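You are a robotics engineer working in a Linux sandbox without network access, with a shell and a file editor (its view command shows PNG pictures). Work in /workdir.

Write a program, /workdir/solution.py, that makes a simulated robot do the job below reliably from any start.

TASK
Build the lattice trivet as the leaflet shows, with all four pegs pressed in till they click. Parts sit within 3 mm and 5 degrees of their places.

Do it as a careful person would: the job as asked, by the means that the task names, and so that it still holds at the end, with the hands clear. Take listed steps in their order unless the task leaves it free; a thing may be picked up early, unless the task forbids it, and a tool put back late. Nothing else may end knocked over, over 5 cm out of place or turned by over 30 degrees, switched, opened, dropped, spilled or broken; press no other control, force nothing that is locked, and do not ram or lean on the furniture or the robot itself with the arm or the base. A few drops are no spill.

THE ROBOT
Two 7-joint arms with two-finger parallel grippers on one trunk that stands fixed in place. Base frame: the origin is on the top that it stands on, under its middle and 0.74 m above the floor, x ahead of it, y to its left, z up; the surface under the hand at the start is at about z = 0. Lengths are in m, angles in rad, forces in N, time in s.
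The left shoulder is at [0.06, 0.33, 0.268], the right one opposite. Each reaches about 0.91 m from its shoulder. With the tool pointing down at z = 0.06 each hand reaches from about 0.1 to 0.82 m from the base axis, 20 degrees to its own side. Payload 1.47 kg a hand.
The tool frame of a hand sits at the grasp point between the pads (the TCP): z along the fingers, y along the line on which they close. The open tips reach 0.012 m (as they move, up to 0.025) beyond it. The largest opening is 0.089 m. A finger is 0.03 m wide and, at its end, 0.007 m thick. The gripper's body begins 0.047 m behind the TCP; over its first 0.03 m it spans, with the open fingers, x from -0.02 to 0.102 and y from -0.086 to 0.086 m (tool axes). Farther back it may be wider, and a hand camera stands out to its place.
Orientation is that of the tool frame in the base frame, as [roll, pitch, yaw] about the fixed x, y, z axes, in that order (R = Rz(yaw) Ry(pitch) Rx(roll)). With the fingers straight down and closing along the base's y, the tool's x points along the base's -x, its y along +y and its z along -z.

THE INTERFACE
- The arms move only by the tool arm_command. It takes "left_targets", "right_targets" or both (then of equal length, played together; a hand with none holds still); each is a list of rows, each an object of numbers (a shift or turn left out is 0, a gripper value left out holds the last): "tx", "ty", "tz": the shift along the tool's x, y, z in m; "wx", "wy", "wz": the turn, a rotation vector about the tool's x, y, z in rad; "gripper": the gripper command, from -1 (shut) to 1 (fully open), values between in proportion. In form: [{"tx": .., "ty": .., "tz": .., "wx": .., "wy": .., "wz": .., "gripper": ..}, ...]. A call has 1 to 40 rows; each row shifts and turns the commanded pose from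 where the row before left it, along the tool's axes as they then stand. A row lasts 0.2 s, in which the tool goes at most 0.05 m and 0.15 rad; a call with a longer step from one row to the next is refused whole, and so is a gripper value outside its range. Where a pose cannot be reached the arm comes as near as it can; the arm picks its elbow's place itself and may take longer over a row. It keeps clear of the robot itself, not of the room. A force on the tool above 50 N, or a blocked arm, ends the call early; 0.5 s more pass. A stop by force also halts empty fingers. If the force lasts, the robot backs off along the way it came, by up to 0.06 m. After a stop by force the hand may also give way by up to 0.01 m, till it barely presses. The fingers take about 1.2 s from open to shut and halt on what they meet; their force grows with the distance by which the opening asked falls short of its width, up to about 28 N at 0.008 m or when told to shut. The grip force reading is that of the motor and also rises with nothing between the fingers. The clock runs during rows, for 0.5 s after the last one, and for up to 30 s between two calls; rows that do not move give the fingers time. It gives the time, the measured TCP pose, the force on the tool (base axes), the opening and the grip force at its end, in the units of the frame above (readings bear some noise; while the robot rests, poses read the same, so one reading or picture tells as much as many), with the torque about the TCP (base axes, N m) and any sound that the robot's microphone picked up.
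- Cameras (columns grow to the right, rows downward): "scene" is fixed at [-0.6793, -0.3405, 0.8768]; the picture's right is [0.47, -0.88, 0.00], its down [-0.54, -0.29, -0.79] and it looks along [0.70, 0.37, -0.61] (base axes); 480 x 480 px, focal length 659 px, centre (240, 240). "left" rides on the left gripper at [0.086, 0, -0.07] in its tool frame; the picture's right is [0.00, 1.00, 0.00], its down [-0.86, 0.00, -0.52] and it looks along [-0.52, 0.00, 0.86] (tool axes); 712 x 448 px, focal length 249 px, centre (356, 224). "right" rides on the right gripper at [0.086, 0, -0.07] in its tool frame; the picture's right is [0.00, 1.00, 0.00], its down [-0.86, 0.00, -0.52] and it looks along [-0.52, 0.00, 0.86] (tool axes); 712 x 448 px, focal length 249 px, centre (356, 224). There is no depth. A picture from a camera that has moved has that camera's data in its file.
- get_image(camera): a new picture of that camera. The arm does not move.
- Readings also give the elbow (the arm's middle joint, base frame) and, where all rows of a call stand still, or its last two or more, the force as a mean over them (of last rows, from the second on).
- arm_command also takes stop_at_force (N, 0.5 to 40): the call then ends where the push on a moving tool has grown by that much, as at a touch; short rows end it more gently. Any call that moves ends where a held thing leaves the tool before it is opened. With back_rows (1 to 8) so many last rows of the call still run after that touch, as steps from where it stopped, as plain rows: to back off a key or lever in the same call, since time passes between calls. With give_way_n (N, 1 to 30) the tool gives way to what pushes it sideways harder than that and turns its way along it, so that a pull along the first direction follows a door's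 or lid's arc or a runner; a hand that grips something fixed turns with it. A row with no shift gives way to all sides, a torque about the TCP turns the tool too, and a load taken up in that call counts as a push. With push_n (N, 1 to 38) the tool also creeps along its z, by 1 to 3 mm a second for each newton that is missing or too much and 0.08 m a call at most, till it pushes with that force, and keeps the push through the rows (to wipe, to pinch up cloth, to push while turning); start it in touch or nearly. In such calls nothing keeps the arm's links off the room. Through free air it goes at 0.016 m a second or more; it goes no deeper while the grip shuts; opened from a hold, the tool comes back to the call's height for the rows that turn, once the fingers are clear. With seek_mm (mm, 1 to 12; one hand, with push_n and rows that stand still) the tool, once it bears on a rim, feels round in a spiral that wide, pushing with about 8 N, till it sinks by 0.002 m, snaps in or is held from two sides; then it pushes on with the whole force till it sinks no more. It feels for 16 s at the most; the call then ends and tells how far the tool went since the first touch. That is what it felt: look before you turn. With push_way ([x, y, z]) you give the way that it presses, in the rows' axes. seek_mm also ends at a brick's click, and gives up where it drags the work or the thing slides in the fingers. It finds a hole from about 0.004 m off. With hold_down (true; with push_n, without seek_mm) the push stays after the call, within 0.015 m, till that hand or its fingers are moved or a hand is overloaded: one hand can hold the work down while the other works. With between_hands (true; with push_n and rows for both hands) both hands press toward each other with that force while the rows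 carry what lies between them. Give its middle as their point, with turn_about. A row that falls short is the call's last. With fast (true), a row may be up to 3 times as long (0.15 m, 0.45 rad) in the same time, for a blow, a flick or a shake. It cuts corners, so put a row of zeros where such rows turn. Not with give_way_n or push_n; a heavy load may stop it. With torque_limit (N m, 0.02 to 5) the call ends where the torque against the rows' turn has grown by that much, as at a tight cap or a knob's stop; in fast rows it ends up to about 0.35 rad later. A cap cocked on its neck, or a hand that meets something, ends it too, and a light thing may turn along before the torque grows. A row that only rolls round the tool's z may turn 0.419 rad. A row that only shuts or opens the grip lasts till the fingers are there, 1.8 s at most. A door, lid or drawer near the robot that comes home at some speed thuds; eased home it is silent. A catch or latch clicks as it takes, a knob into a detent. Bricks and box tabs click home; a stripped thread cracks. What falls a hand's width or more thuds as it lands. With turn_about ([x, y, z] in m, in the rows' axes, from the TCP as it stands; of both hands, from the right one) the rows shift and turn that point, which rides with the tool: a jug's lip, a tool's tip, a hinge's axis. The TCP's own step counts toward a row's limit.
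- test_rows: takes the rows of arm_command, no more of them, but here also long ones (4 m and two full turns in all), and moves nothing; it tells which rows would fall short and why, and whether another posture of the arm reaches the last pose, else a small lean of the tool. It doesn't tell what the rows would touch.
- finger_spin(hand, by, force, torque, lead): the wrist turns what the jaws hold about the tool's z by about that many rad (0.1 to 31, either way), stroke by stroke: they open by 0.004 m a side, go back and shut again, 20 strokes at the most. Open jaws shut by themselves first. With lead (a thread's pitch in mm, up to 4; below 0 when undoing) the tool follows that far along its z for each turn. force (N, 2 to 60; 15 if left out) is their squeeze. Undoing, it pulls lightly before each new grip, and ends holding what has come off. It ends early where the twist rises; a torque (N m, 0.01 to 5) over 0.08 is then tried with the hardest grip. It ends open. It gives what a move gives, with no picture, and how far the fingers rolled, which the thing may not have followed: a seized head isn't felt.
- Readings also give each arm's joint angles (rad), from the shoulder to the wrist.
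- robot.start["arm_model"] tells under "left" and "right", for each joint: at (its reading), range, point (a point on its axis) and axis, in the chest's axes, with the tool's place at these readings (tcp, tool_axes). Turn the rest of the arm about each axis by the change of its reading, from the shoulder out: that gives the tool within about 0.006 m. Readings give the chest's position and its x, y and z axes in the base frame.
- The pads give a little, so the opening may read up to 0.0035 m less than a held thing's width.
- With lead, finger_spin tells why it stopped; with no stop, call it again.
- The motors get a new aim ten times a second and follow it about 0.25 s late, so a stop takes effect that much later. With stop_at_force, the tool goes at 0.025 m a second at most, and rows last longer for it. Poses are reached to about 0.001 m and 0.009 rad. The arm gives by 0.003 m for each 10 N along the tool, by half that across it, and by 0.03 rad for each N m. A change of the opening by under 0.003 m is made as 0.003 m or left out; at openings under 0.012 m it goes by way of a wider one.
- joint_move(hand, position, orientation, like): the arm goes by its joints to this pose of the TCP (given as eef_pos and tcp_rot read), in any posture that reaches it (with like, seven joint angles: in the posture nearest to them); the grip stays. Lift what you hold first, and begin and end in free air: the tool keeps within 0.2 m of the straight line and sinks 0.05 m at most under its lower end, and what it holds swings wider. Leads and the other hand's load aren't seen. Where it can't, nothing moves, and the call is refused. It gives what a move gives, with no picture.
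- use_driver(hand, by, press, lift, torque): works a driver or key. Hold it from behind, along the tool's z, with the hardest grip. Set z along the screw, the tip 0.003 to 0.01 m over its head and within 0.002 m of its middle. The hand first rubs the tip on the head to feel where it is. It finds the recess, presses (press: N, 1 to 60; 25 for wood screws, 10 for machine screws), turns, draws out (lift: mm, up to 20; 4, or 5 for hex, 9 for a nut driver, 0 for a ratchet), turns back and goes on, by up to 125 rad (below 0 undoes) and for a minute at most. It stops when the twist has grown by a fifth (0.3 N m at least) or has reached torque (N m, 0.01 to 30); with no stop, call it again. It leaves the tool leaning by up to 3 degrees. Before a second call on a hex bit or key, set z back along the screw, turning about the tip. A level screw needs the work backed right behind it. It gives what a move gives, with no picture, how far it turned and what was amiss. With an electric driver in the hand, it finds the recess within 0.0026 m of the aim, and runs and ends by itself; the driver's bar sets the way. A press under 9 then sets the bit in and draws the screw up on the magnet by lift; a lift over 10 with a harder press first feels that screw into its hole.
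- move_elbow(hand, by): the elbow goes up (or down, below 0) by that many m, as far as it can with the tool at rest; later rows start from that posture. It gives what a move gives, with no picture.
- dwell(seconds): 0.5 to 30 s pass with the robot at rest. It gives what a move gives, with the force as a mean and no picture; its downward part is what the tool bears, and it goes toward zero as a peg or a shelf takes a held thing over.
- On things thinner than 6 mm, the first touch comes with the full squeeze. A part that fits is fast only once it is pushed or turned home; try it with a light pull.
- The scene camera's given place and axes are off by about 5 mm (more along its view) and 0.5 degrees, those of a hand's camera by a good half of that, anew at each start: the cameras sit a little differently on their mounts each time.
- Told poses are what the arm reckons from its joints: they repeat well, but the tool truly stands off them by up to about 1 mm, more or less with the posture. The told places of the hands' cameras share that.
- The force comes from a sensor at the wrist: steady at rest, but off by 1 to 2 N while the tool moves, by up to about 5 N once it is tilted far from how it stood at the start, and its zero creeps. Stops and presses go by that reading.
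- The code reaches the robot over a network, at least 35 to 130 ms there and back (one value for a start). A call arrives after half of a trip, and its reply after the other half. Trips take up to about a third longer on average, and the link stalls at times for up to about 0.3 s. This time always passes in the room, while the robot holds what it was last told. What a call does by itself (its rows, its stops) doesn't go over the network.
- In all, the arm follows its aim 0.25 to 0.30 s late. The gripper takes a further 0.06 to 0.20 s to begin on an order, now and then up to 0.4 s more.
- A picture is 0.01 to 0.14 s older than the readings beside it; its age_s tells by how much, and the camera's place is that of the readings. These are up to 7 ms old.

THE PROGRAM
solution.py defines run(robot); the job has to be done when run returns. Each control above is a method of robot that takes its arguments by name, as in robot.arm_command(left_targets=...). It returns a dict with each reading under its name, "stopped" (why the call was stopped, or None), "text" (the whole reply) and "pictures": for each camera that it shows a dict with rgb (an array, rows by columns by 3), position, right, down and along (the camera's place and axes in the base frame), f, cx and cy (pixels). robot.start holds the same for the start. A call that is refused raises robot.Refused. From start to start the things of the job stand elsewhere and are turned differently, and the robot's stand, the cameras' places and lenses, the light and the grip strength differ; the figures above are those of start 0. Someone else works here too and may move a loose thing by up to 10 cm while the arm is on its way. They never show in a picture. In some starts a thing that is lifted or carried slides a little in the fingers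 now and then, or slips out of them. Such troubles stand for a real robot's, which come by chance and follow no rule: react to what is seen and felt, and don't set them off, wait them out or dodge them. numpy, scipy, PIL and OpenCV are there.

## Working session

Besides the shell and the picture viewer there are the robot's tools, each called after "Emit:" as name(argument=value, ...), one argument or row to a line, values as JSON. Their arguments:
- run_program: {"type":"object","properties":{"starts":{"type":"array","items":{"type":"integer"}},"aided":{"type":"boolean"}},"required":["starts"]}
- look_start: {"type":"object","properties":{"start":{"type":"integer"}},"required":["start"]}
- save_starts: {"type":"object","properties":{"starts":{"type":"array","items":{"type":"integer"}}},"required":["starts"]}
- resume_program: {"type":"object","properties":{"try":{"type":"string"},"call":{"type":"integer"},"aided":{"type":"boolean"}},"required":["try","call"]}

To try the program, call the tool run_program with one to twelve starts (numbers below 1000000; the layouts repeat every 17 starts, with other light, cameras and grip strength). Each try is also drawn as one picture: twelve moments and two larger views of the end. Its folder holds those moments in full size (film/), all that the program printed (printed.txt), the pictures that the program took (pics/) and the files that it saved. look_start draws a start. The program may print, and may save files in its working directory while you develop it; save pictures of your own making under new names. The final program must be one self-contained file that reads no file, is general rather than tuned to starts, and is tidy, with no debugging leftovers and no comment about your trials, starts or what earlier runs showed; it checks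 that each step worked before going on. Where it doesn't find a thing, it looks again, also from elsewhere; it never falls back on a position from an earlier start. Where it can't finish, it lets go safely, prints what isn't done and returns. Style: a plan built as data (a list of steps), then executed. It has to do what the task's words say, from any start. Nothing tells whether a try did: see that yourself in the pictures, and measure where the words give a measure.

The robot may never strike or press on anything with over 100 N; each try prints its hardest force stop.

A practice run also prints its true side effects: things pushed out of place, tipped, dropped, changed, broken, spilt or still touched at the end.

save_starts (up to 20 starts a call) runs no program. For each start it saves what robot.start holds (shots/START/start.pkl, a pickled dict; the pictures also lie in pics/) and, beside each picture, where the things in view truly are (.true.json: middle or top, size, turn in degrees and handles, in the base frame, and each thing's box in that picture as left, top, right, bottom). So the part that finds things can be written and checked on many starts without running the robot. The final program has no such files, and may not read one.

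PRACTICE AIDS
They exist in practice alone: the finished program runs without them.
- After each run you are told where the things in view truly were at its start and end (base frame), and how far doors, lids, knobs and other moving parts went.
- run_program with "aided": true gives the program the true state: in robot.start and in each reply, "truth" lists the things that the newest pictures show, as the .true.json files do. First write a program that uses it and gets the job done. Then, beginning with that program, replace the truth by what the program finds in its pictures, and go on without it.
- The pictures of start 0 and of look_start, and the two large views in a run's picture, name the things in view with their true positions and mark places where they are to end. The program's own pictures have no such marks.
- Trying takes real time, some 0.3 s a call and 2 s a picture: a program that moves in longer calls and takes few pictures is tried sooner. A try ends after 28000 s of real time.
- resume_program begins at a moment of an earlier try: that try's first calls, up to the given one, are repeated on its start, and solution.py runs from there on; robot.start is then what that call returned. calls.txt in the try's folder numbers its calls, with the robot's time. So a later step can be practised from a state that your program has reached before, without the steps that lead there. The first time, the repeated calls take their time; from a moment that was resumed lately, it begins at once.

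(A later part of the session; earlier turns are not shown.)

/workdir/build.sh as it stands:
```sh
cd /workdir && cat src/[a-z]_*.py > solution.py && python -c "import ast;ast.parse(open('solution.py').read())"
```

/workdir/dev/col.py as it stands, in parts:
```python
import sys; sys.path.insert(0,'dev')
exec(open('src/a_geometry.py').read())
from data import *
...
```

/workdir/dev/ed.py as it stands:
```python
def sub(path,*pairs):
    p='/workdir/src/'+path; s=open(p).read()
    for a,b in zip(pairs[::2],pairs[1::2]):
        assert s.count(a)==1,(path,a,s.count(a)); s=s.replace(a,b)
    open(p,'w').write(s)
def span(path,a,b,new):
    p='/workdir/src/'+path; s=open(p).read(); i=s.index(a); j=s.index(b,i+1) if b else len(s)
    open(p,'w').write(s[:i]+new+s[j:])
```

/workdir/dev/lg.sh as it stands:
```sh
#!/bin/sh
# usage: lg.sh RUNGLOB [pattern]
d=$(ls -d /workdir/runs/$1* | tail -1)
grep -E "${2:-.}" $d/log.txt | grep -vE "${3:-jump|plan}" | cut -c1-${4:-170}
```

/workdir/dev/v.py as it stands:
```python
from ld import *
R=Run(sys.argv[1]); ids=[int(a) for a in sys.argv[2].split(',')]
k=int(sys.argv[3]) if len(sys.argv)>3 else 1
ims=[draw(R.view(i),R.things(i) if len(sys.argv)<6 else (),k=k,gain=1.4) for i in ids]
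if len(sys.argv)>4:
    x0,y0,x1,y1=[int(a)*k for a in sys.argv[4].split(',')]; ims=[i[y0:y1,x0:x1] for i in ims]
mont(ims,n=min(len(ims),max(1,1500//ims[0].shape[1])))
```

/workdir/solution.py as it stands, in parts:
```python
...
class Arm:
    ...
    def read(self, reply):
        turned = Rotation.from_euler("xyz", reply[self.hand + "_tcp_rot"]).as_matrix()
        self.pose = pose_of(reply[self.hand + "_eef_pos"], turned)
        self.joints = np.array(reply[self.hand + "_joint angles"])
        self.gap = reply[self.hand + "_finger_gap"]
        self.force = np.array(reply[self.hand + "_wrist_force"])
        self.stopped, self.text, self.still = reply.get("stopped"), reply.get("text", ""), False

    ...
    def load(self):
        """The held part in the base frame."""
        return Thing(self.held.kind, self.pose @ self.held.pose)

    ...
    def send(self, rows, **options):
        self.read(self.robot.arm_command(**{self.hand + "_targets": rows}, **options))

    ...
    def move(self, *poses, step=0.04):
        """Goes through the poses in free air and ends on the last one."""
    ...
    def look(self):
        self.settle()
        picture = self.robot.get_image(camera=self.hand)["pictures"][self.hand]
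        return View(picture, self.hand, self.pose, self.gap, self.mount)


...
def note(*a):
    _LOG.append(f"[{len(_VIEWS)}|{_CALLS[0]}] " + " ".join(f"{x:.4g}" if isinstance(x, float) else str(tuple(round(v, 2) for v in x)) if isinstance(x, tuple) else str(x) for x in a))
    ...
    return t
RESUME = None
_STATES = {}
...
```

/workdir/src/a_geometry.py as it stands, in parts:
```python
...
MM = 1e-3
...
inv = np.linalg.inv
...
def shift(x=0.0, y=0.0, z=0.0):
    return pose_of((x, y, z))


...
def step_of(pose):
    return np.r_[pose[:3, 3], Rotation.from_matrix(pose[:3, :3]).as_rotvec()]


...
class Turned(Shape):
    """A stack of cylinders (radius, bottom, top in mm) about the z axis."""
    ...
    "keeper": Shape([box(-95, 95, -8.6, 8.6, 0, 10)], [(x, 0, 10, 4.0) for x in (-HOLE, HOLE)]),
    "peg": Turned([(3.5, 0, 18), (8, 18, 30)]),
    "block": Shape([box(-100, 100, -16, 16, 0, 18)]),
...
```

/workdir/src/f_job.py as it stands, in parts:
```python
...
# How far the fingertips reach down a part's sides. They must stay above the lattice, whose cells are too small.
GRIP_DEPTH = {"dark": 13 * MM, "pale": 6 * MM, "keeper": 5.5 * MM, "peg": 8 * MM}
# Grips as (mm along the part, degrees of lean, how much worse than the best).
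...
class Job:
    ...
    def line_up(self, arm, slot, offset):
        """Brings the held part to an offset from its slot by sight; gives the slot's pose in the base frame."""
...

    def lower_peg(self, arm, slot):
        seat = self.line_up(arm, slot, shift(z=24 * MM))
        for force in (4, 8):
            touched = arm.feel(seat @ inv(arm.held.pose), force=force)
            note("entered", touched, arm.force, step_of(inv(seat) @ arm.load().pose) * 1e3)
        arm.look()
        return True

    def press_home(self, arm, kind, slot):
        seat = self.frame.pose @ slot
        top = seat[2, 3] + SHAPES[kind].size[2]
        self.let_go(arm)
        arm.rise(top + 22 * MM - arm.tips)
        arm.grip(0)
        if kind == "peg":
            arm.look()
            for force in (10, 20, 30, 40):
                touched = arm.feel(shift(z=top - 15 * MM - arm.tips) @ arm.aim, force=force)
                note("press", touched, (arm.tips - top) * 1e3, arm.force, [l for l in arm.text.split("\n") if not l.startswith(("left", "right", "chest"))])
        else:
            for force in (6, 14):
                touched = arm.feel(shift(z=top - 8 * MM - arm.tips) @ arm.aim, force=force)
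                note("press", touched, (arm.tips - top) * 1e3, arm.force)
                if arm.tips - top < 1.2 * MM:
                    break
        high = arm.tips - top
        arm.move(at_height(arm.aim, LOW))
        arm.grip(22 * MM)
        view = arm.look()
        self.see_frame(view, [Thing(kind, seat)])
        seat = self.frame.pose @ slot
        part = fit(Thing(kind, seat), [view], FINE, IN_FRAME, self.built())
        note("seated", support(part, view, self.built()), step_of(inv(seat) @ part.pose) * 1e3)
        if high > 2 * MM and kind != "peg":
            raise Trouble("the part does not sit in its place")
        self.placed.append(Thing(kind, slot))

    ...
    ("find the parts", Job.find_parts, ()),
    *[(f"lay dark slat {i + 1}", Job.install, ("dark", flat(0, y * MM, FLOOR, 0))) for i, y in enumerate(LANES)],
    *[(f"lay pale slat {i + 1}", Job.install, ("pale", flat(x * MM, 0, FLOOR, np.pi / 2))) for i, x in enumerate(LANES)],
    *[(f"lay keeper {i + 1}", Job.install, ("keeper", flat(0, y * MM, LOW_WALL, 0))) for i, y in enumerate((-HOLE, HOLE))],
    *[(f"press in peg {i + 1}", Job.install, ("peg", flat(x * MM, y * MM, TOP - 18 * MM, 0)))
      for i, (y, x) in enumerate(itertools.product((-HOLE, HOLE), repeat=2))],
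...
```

```bash
cd /workdir && dev/lg.sh 018_start7 . plan | tail -n +8 | cut -c1-130; dev/lg.sh 018_start10 'frame|touch' | cut -c1-130; dev/lg.sh 018_start5 'STEP lay|press|rest' | head -24 | cut -c1-110; cd dev; python v.py 018_start5 82,83,85,87,92,93,94,95 2 266,70,446,270
```

```text
[3|13] jump left [0.32 0.13 0.14] [ 0.65 -0.35 -0.01  2.66 -0.    0.83 -1.39] 0.004846
[4|15] frame (0.89, 1205) [-5.93  4.93 -0.92  0.72 -2.07  1.59]
[4|16] jump left [0.32 0.13 0.14] [ 0.64 -0.35 -0.    2.66 -0.    0.83 -0.  ] 0.02251
[5|18] frame (0.86, 1147) [ 3.88 -3.51 -0.14  4.46 -1.88  0.14]
[5|19] jump left [0.32 0.13 0.14] [ 0.63 -0.35  0.01  2.66  0.    0.83  1.39] 0.03017
[6|21] frame (0.93, 1150) [ 3.8   3.18  0.14  2.36  3.56 -0.66]
[6|24] touch left True 0.01124 [-0.1  0.   0. ] [  83.59   -1.94  -66.01 -428.07 -423.64 1530.81]
[6|26] TROUBLE the table is not felt where it is seen
[0|2] STEP find the frame
[4|15] frame (0.85, 1136) [-3.09 -3.47  2.18 -1.61 -5.79  2.52]
[5|18] frame (0.86, 1146) [ 3.    0.29 -0.08  6.    4.89 -1.4 ]
[6|21] frame (0.9, 1091) [ 0.27  2.77  0.03 -3.17  3.17 -0.63]
[6|24] touch left True 0.01207 [-0.3 -0.5  0.2] [  87.58   -1.35  -69.23 -426.78 -428.67 1529.48]
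[12|49] STEP lay dark slat 1
[16|74] rest [-0.2  0.1  0.1] [-0.95 -0.08  1.53 -0.71 -2.2   0.54]
[17|79] press True 0.6602 [0.1 0.3 0.6]
[18|83] STEP lay dark slat 2
[22|108] rest [-0.7  0.7 -1. ] [ 0.04 -0.33  0.95 -3.44  0.41 -0.39]
[23|114] press True 0.06343 [-0.1  0.  -0.2]
[24|118] STEP lay dark slat 3
[28|142] rest [-0.3 -0.4 -0.3] [-0.8  -0.07  1.15 -0.88 -2.39  0.3 ]
[29|147] press True -0.01467 [-0.5  0.1  1.7]
[30|151] STEP lay dark slat 4
[34|175] rest [-0.3 -0.1 -0.3] [-0.95  0.17  1.13 -0.59  1.43  1.7 ]
[35|180] press True 0.183 [-0.4 -0.4 -0.1]
[36|184] STEP lay pale slat 1
[40|208] rest [ 1.8 -0.3  2.1] [-0.65 -0.15  6.99 -1.98  1.3   2.09]
[41|213] press True 0.243 [-0.6  0.1  0.9]
[42|218] STEP lay pale slat 2
[46|241] rest [-0.6  0.1 -0.2] [ -1.76   0.06   9.4    2.95 -20.86  -2.11]
[49|257] rest [-2.4  1.3  5.8] [-0.75 -0.05  7.61  3.33  1.53  0.67]
[52|271] rest [-1.3  1.   0. ] [ -1.66   0.27  10.03   1.75 -18.86  -0.81]
[53|280] press True 0.3369 [-1.   0.   0.7]
[54|284] STEP lay pale slat 3
[58|308] rest [-0.8  0.4  2.8] [-0.55  0.02  7.13  3.23 -0.68  2.68]
[61|325] rest [-0.9  0.7  3.1] [-0.71 -0.11  7.25  6.34  0.34  1.82]
[64|340] rest [-0.3 -0.9  2.3] [-1.2   0.04  7.27  1.89  1.09  2.  ]
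```

View /workdir/dev/z.png

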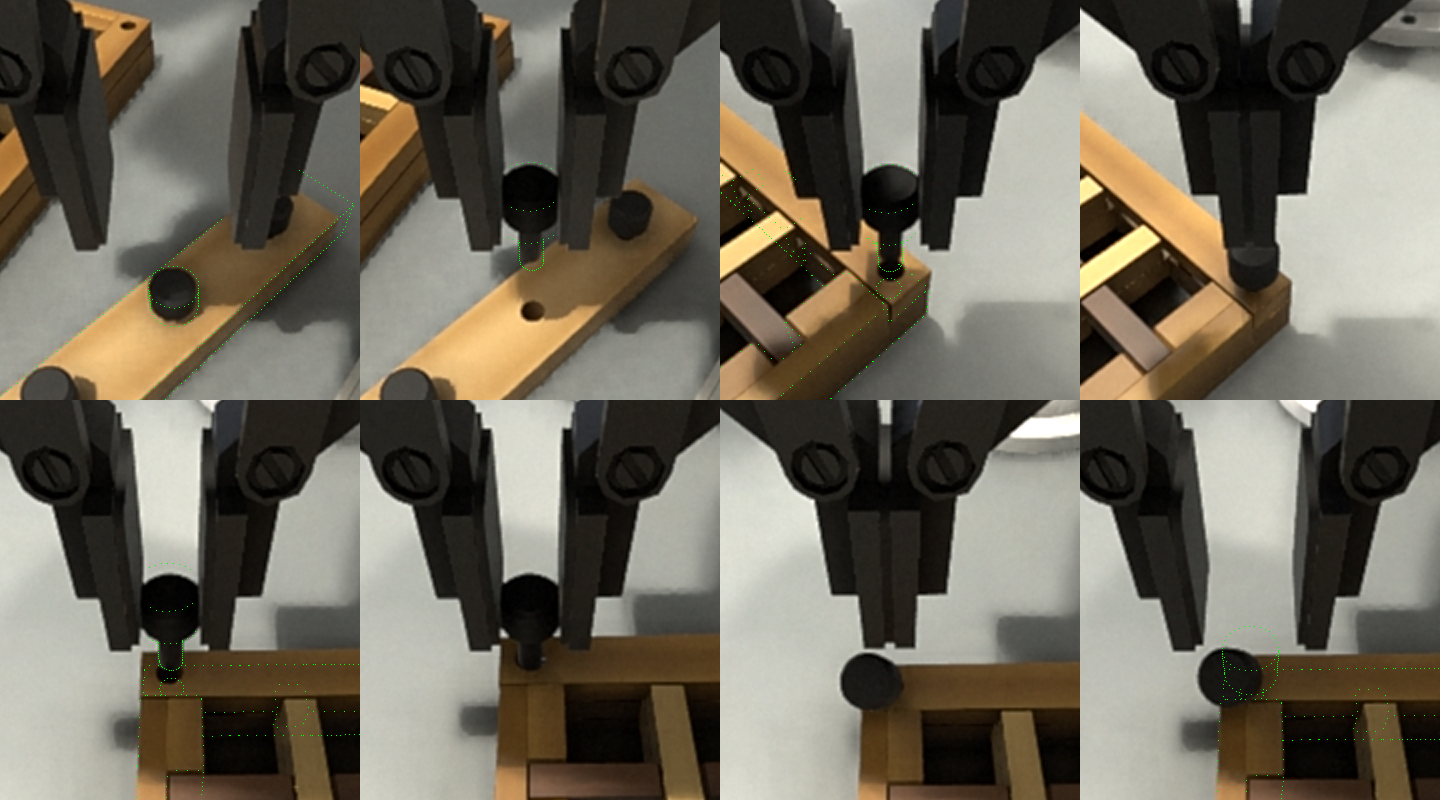

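```bash
cd /workdir && python - <<'EOF'
import sys; sys.path.insert(0,'/workdir/dev')
from ed import *
sub('a_geometry.py','Turned([(3.5, 0, 18), (8, 18, 30)])','Turned([(3.5, 0, 20), (8, 20, 30)])')
sub('f_job.py','TOP - 18 * MM, 0)','FLOOR, 0)','"peg": 8 * MM}','"peg": 12 * MM}')
span('f_job.py','    def lower_peg','    def press_home','''    def lower_peg(self, arm, slot):
        seat = self.line_up(arm, slot, shift(z=24 * MM))
        off = [(0, 0), (1.5, 0), (0, 1.5), (-1.5, -1.5)][len(self.placed) - 10]
        arm.move(shift(off[0] * MM, off[1] * MM, -2 * MM) @ arm.aim)
        for k in range(2):
            arm.send([{"tx": 0.0}] * 2, push_n=10, seek_mm=3)
            arm.aim = arm.pose
            note("seek", off, arm.force, step_of(inv(seat) @ arm.load().pose) * 1e3, [l for l in arm.text.split("\\n") if not l.startswith(("left", "right", "chest"))])
            if (inv(seat) @ arm.load().pose)[2, 3] < 9 * MM:
                break
        arm.look()
        return True

''')
EOF
cat > dev/res.sh <<'EOF'
#!/bin/sh
# usage: res.sh RUN "step name"  -> builds solution.py resuming at that step, prints the call number
cd /workdir; d=$(ls -d /workdir/runs/$1* | tail -1); sh build.sh
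python - "$d" "$2" <<'PY'
import sys,pickle
d,n=sys.argv[1:]; s=open('solution.py').read().replace("RESUME = None",f"RESUME = ({d+'/states.pkl'!r}, {n!r})"); open('solution.py','w').write(s)
print(d.split('/')[-1], pickle.load(open(d+'/states.pkl','rb'))[n]['call'])
PY
EOF
chmod +x dev/res.sh; dev/res.sh 018_start5 "press in peg 1"
```

```text
018_start5 437
```

Emit:
resume_program(
  try="018_start5",
  call=437,
)

```text
start 5: the program ran to its end; ended at 761 s after 166 calls; force stops 0; side effects: none; picture: runs/019_start5/film.png
truly, at the start (base frame, m): trivet frame middle [0.314, 0.167, 0.013], turned -125.0 degrees; dark slat middle [0.438, 0.237, 0.01], turned -45.0 degrees; pale slat middle [0.206, 0.035, 0.01], turned -44.0 degrees; dark slat middle [0.412, 0.321, 0.01], turned -49.0 degrees; pale slat middle [0.198, -0.038, 0.01], turned -50.0 degrees; dark slat middle [0.463, 0.338, 0.01], turned -52.0 degrees; pale slat middle [0.202, -0.111, 0.01], turned -44.0 degrees; dark slat middle [0.523, 0.335, 0.01], turned -49.0 degrees; pale slat middle [0.129, -0.08, 0.01], turned -45.0 degrees; keeper bar middle [0.547, 0.398, 0.005], turned -50.0 degrees; keeper bar middle [0.098, -0.153, 0.005], turned -21.0 degrees; black peg middle [0.475, 0.051, 0.019], turned -146.0 degrees; black peg middle [0.434, 0.023, 0.019], turned -146.0 degrees; black peg middle [0.393, -0.006, 0.019], turned -146.0 degrees; black peg middle [0.352, -0.034, 0.019], turned -146.0 degrees; lattice trivet leaflet middle [0.551, -0.083, 0.133], turned -136.0 degrees
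truly, at the end (base frame, m): trivet frame middle [0.321, 0.163, 0.013], turned -126.0 degrees; dark slat middle [0.282, 0.191, 0.016], turned -126.0 degrees; pale slat middle [0.349, 0.202, 0.016], turned -36.0 degrees; dark slat middle [0.308, 0.172, 0.016], turned 54.0 degrees; pale slat middle [0.331, 0.176, 0.016], turned -36.0 degrees; dark slat middle [0.334, 0.153, 0.016], turned 54.0 degrees; pale slat middle [0.312, 0.15, 0.016], turned -36.0 degrees; dark slat middle [0.36, 0.135, 0.016], turned 54.0 degrees; pale slat middle [0.293, 0.124, 0.016], turned -36.0 degrees; keeper bar middle [0.252, 0.213, 0.021], turned -126.0 degrees; keeper bar middle [0.422, 0.096, 0.005], turned 50.0 degrees; black peg middle [0.35, 0.006, 0.015], turned 135.0 degrees; black peg middle [0.302, 0.283, 0.021], turned -36.0 degrees; black peg middle [0.441, 0.182, 0.028], turned -80.0 degrees; black peg middle [0.201, 0.143, 0.021], turned -170.0 degrees; peg block middle [0.414, 0.008, 0.009], turned -145.0 degrees
real 709 views 28
```

```bash
cd /workdir && dev/lg.sh 019 'STEP|TROUBLE|seek|held|see |press|!|test|refused|no way|cannot|Error' zzz 520 | sed -e 's/"stopped in row [0-9]* (left hand): the force on the tool changed.*//' | grep -v '! arm' | head -60
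```

```text
[0|437] STEP press in peg 1
[1|442] see peg 0.4627 [ 0.   -0.22 -0.05  2.17 -2.77 -4.6 ] 4.566
[2|448] held (0.2, 64) [ 0.28  0.25 -0.1   0.03 -0.13 -0.  ]
[3|451] held (0.33, 64) [ 1.31  0.47  0.1   0.01 -0.27  0.  ]
[4|454] held (0.48, 66) [ 0.19 -0.33 -0.08  0.22  0.22 -0.  ]
[4|457] seek (0, 0) [-1.  -0.6  0.7] [-0.25 -0.17  5.38 -4.97 -5.64 -3.3 ] ['time: 520.6', 'the left tool went since the first touch: [0.0, -0.0004, -0.0074]', 'stopped in row 2 (left hand): it sank and bears again, or is held from two sides; the commanded pose is now the measured one']
[6|465] press True 5.093 [-0.6  0.1  0.1] ['time: 529.1', 
[6|466] press True 0.09328 [-1.2 -0.5  0.7] ['time: 531.4', 'heard: snap', 
[6|467] press True 0.09325 [-0.6 -0.4  0.5] ['time: 533.4', 
[6|468] press True 0.09354 [-1.6 -0.6  4. ] ['time: 535.7', 
[7|472] STEP press in peg 2
[8|477] see peg 0.403 [ 1.29 -1.78 -0.32 -4.03 -2.92 -5.44] 4.258
[9|483] held (0.42, 65) [ 0.4   0.03 -0.06 -0.   -2.57  0.  ]
[10|486] held (0.69, 64) [ 0.78  0.09  0.08  0.4  -0.35  0.  ]
[11|489] held (0.34, 64) [-0.46  0.03 -0.16  0.21 -1.37  0.  ]
[11|492] seek (1.5, 0) [-2.  -4.5  6.5] [  0.25  -1.68  18.49   6.98   9.82 -19.19] ['time: 575.1', 'the left tool went since the first touch: [-0.0015, 0.0026, -0.0008]']
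[11|493] seek (1.5, 0) [-0.4 -0.3  0.3] [  1.8    0.24   4.85 -42.13 -27.24   4.76] ['time: 580.8', 'the left tool went since the first touch: [-0.0022, -0.0032, -0.0139]', 'stopped in row 2 (left hand): it sank and bears again, or is held from two sides; the commanded pose is now the measured one']
[13|501] press True 5.697 [-0.4 -0.6  0.2] ['time: 589.3', 
[13|502] press True 4.397 [-0.2  0.4  0.7] ['time: 591.2', 
[13|503] press True -0.3045 [-1.  -0.3  1.7] ['time: 593.6', 'heard: snap', 
[13|504] press True -0.3019 [-1.  -0.9  1.8] ['time: 596.0', 
[14|508] STEP press in peg 3
[15|513] see peg 0.3881 [ 0.27  0.03 -0.1   3.11 -2.29 -3.5 ] 4.503
[16|519] held (0.31, 65) [-0.15  0.16 -0.21 -0.24  0.1   0.01]
[17|522] held (0.34, 65) [-0.43 -0.07 -0.08 -0.2   0.31  0.  ]
[18|525] held (0.29, 65) [ 0.47  0.52 -0.08  0.15 -1.   -0.01]
[18|533] seek (0, 1.5) [-0.1  2.7  8.8] [ -3.35  -0.56  18.22  -3.18   1.08 -20.45] ['time: 641.2', 'the left tool went since the first touch: [0.0022, -0.0024, -0.0003]']
[18|534] seek (0, 1.5) [-0.9 -0.1  0.7] [-1.46  2.92  8.27 26.04  6.03  0.38] ['time: 651.8', 'the left tool went since the first touch: [-0.0029, -0.0003, -0.0103]', 'stopped in row 2 (left hand): it sank and bears again, or is held from two sides; the commanded pose is now the measured one']
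[20|542] press True 6.698 [-0.8  0.1  0.5] ['time: 660.3', 
[20|543] press True 6.498 [-1.2 -0.2  1. ] ['time: 662.2', 
[20|544] press True 6.398 [0.3 0.2 0.8] ['time: 664.4', 
[20|545] press True 6.196 [-0.4 -0.2  1.9] ['time: 667.1', 
[21|549] STEP press in peg 4
[22|554] see peg 0.4925 [-1.14  0.67 -0.34 -3.51 -4.13 -5.5 ] 4.293
[23|561] held (0.32, 65) [ 1.5   0.1   0.14 -0.2  -0.38 -0.  ]
[24|564] held (0.38, 65) [ 0.59  0.02 -0.06  0.32 -1.51  0.  ]
[25|571] held (0.34, 65) [ 0.25 -0.13 -0.05 -0.56 -0.66 -0.  ]
[25|584] seek (-1.5, -1.5) [-2.9 -2.1  7.8] [  1.28  -1.18  23.06   2.42 -14.09 -12.57] ['time: 724.1', 'the left tool went since the first touch: [-0.0005, 0.0034, -0.0006]']
[25|585] seek (-1.5, -1.5) [1.4 0.6 6.2] [  1.64   0.84  23.57  -4.36 -14.18  15.43] ['time: 741.0', 'the left tool went since the first touch: [-0.0013, -0.0016, 0.0004]']
[27|595] press True -10.08 [-0.5  0.2 -0.3] ['time: 753.4', 
[27|596] press False -10.18 [-4.   3.9 12.2] ['time: 754.6']
[27|597] press False -10.27 [-7.1  7.3 22. ] ['time: 755.8']
[27|598] press False -10.37 [-10.1   9.4  33.1] ['time: 757.0']
```

```bash
cd /workdir && ls && wc -l src/*.py && cat build.sh && cat src/a_geometry.py
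```

```text
build.sh
dev
old
pics
runs
shots
solution.py
src
start0
  216 src/a_geometry.py
  159 src/b_vision.py
  156 src/c_finding.py
  144 src/d_kinematics.py
  140 src/e_arm.py
  395 src/f_job.py
   55 src/z_dev.py
 1265 total
cd /workdir && cat src/[a-z]_*.py > solution.py && python -c "import ast;ast.parse(open('solution.py').read())"
"""Builds the lattice trivet: dark slats, pale slats, keeper bars, then four pegs pressed home."""
import itertools
from dataclasses import dataclass

import cv2
import numpy as np
from scipy.optimize import least_squares
from scipy.spatial.transform import Rotation

MM = 1e-3
DEG = np.pi / 180
HANDS = ("left", "right")
inv = np.linalg.inv


# ---------------------------------------------------------------- poses (4 x 4 matrices)

def pose_of(place=(0, 0, 0), axes=np.eye(3)):
    pose = np.eye(4)
    pose[:3, :3], pose[:3, 3] = axes, place
    return pose


def turn(axis, angle):
    """Rotation matrices about x (0), y (1) or z (2), for one angle or an array of them."""
    angle = np.asarray(angle, float)
    i, j = (axis + 1) % 3, (axis + 2) % 3
    axes = np.zeros(angle.shape + (3, 3))
    axes[..., axis, axis] = 1
    axes[..., i, i] = axes[..., j, j] = np.cos(angle)
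    axes[..., j, i], axes[..., i, j] = np.sin(angle), -np.sin(angle)
    return axes


def shift(x=0.0, y=0.0, z=0.0):
    return pose_of((x, y, z))


def spin(axis, angle):
    return pose_of(axes=turn(axis, angle))


def flat(x, y, z, yaw):
    return pose_of((x, y, z), turn(2, yaw))


def twist(step):
    return pose_of(step[:3], Rotation.from_rotvec(step[3:]).as_matrix())


def step_of(pose):
    return np.r_[pose[:3, 3], Rotation.from_matrix(pose[:3, :3]).as_rotvec()]


def apply(pose, points):
    return points @ pose[:3, :3].T + pose[:3, 3]


def wrap(angle):
    return (angle + np.pi) % (2 * np.pi) - np.pi


def yaw_of(pose):
    return np.arctan2(pose[1, 0], pose[0, 0])


def at_height(pose, z):
    return shift(z=z - pose[2, 3]) @ pose


def apart(one, other):
    return np.linalg.norm(one[:2, 3] - other[:2, 3])


DOWN = pose_of(axes=np.diag([-1.0, 1.0, -1.0]))


def tool_pose(x, y, z, yaw, tilt=0.0):
    """Fingers down, the hand camera facing yaw; a tilt makes it look more steeply down."""
    return flat(x, y, z, yaw) @ spin(1, tilt) @ DOWN


# ---------------------------------------------------------------- shapes

def box(x0, x1, y0, y1, z0, z1):
    """A box from its bounds in mm, as its lowest and highest corner in m."""
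    return np.sort([[x0, y0, z0], [x1, y1, z1]], axis=0) * MM


def corners(bounds):
    return np.array(list(itertools.product(*bounds.T)))


def grid_in(bounds, spacing):
    ticks = [np.linspace(a, b, int(np.ceil((b - a) / spacing)) + 1) for a, b in bounds.T]
    return np.array(list(itertools.product(*ticks)))


def box_distance(boxes, points):
    """Distance of each point from the nearest box, below zero inside."""
    out = np.abs(points[:, None] - boxes.mean(1)) - (boxes[:, 1] - boxes[:, 0]) / 2
    return (np.linalg.norm(np.maximum(out, 0), axis=2) + np.minimum(out.max(2), 0)).min(1)


def behind(boxes, eye, points):
    """Which points the boxes hide from the eye."""
    ray = points - eye
    ray = np.where(np.abs(ray) < 1e-9, 1e-9, ray)[:, None]
    one, two = (boxes[:, 0] + 0.1 * MM - eye) / ray, (boxes[:, 1] - 0.1 * MM - eye) / ray
    enter, leave = np.minimum(one, two).max(2), np.maximum(one, two).min(2)
    return ((enter < leave) & (enter < 1) & (leave > 0)).any(1)


class Shape:
    """A union of boxes, with samples of its outer edges and of the rims (x, y, z, radius) of its holes."""

    def __init__(self, boxes, rims=(), spacing=2 * MM):
        self.boxes = np.array(boxes)
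        self.bounds = np.array([self.boxes[:, 0].min(0), self.boxes[:, 1].max(0)])
        self.size = self.bounds[1] - self.bounds[0]
        points, tangents, unit = [], [], np.eye(3)
        for bounds, a, i, j in itertools.product(self.boxes, range(3), (0, 1), (0, 1)):
            u, v = (a + 1) % 3, (a + 2) % 3
            count = max(1, int((bounds[1, a] - bounds[0, a]) / spacing))
            line = np.interp(np.arange(count) + 0.5, (0, count), bounds[:, a])[:, None] * unit[a]
            line += bounds[i, u] * unit[u] + bounds[j, v] * unit[v]
            filled = sum(box_distance(self.boxes, line + (s * unit[u] + t * unit[v]) * 0.1 * MM) < 0
                         for s in (-1, 1) for t in (-1, 1))
            points.append(line[filled == 1])
            tangents.append(np.tile(unit[a], (len(points[-1]), 1)))
        ring = turn(2, np.arange(20) * np.pi / 10)
        for *middle, radius in rims:
            points.append((middle + radius * ring[:, :, 0]) * MM)
            tangents.append(ring[:, :, 1])
        self.points, self.tangents = np.vstack(points), np.vstack(tangents)

    def edges(self, eye):
        seen = ~behind(self.boxes, eye, self.points)
        return self.points[seen], self.tangents[seen]

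    def hulls(self):
        return [corners(bounds) for bounds in self.boxes]

    def balls(self, pose):
        """A row of balls (x, y, z, radius) that stands for the shape at a pose."""
        radius, along = self.size[1:].min() / 2, self.size.argmax()
        ends = np.tile(self.bounds.mean(0), (2, 1))
        ends[:, 2] = radius
        ends[:, along] = self.bounds[:, along] + (radius, -radius)
        return np.c_[apply(pose, np.linspace(*ends, 6)), [radius] * 6]


class Turned(Shape):
    """A stack of cylinders (radius, bottom, top in mm) about the z axis."""

    def __init__(self, drums):
        super().__init__([box(-0.7 * r, 0.7 * r, -0.7 * r, 0.7 * r, low, high) for r, low, high in drums])
        self.drums = np.array(drums) * MM
        self.bounds = np.array([np.vstack(self.hulls()).min(0), np.vstack(self.hulls()).max(0)])
        self.size = self.bounds[1] - self.bounds[0]

    def hulls(self):
        ring = turn(2, np.arange(24) * np.pi / 12)[:, :, 0]
        return [np.vstack([r * ring + (0, 0, z) for z in (low, high)]) for r, low, high in self.drums]

    def edges(self, eye):
        facing = np.arctan2(eye[1], eye[0])
        points, tangents = [], []
        for r, low, high in self.drums:
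            ring = turn(2, facing + np.arange(32) * np.pi / 16)
            for z in (low, high):
                points.append(r * ring[:, :, 0] + (0, 0, z))
                tangents.append(ring[:, :, 1])
            for side in np.array([-1, 1]) * np.arccos(min(1.0, r / np.hypot(*eye[:2]))):
                heights = np.arange(low + 0.5 * MM, high, MM)[:, None]
                points.append(r * turn(2, facing + side)[:, 0] + heights * (0, 0, 1))
                tangents.append(np.tile([0.0, 0, 1], (len(heights), 1)))
        points, tangents = np.vstack(points), np.vstack(tangents)
        ray = (eye - points) / np.linalg.norm(eye - points, axis=1, keepdims=True)
        way = points[:, None] + np.geomspace(0.5 * MM, 30 * MM, 20)[:, None] * ray[:, None]
        seen = np.ones(len(points), bool)
        for r, low, high in self.drums - (0.03 * MM, 0, 0):
            seen &= ~((np.hypot(way[..., 0], way[..., 1]) < r) & (way[..., 2] > low) & (way[..., 2] < high)).any(1)
        return points[seen], tangents[seen]


def teeth(half_length):
    """The spans (mm) that the four notches leave along a slat or a wall."""
    return np.r_[-half_length, (LANES[:, None] + (-4.9, 4.9)).ravel(), half_length].reshape(-1, 2)


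def frame_boxes():
    for s in (-1, 1):
        yield from (box(77 * s, 95 * s, -95, 95, 0, 6), box(-95, 95, 77 * s, 95 * s, 0, 6),
                    box(87 * s, 95 * s, -77, 77, 0, 26), box(-95, 95, 87 * s, 95 * s, 0, 16))
        for a, b in teeth(77):
            yield from (box(77 * s, 95 * s, a, b, 0, 26), box(a, b, 77 * s, 95 * s, 0, 16))
        for t in (-1, 1):
            yield box(77 * s, 95 * s, 77 * t, 95 * t, 0, 16)


# The kit, in mm. Each shape's origin is the middle of its underside, its x runs along it.
# The frame's high walls stand at its x ends.
LANES = np.array([-48, -16, 16, 48])
HOLE = 86
LEAN = 63 * DEG
FLOOR, LOW_WALL, TOP = 6 * MM, 16 * MM, 26 * MM
SHAPES = {
    "frame": Shape(list(frame_boxes()), [(x, y, 16, 3.9) for x in (-HOLE, HOLE) for y in (-HOLE, HOLE)], 3 * MM),
    "dark": Shape([box(-86.6, 86.6, -4.5, 4.5, 0, 10)] + [box(a, b, -4.5, 4.5, 0, 20) for a, b in teeth(86.6)]),
    "pale": Shape([box(-76.6, 76.6, -4.5, 4.5, 10, 20)] + [box(a, b, -4.5, 4.5, 0, 10) for a, b in teeth(86.6)]),
    "keeper": Shape([box(-95, 95, -8.6, 8.6, 0, 10)], [(x, 0, 10, 4.0) for x in (-HOLE, HOLE)]),
    "peg": Turned([(3.5, 0, 20), (8, 20, 30)]),
    "block": Shape([box(-100, 100, -16, 16, 0, 18)]),
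    "leaflet": Shape([box(-230, 230, 0, 300, -40, 0)], spacing=20 * MM),
}
```

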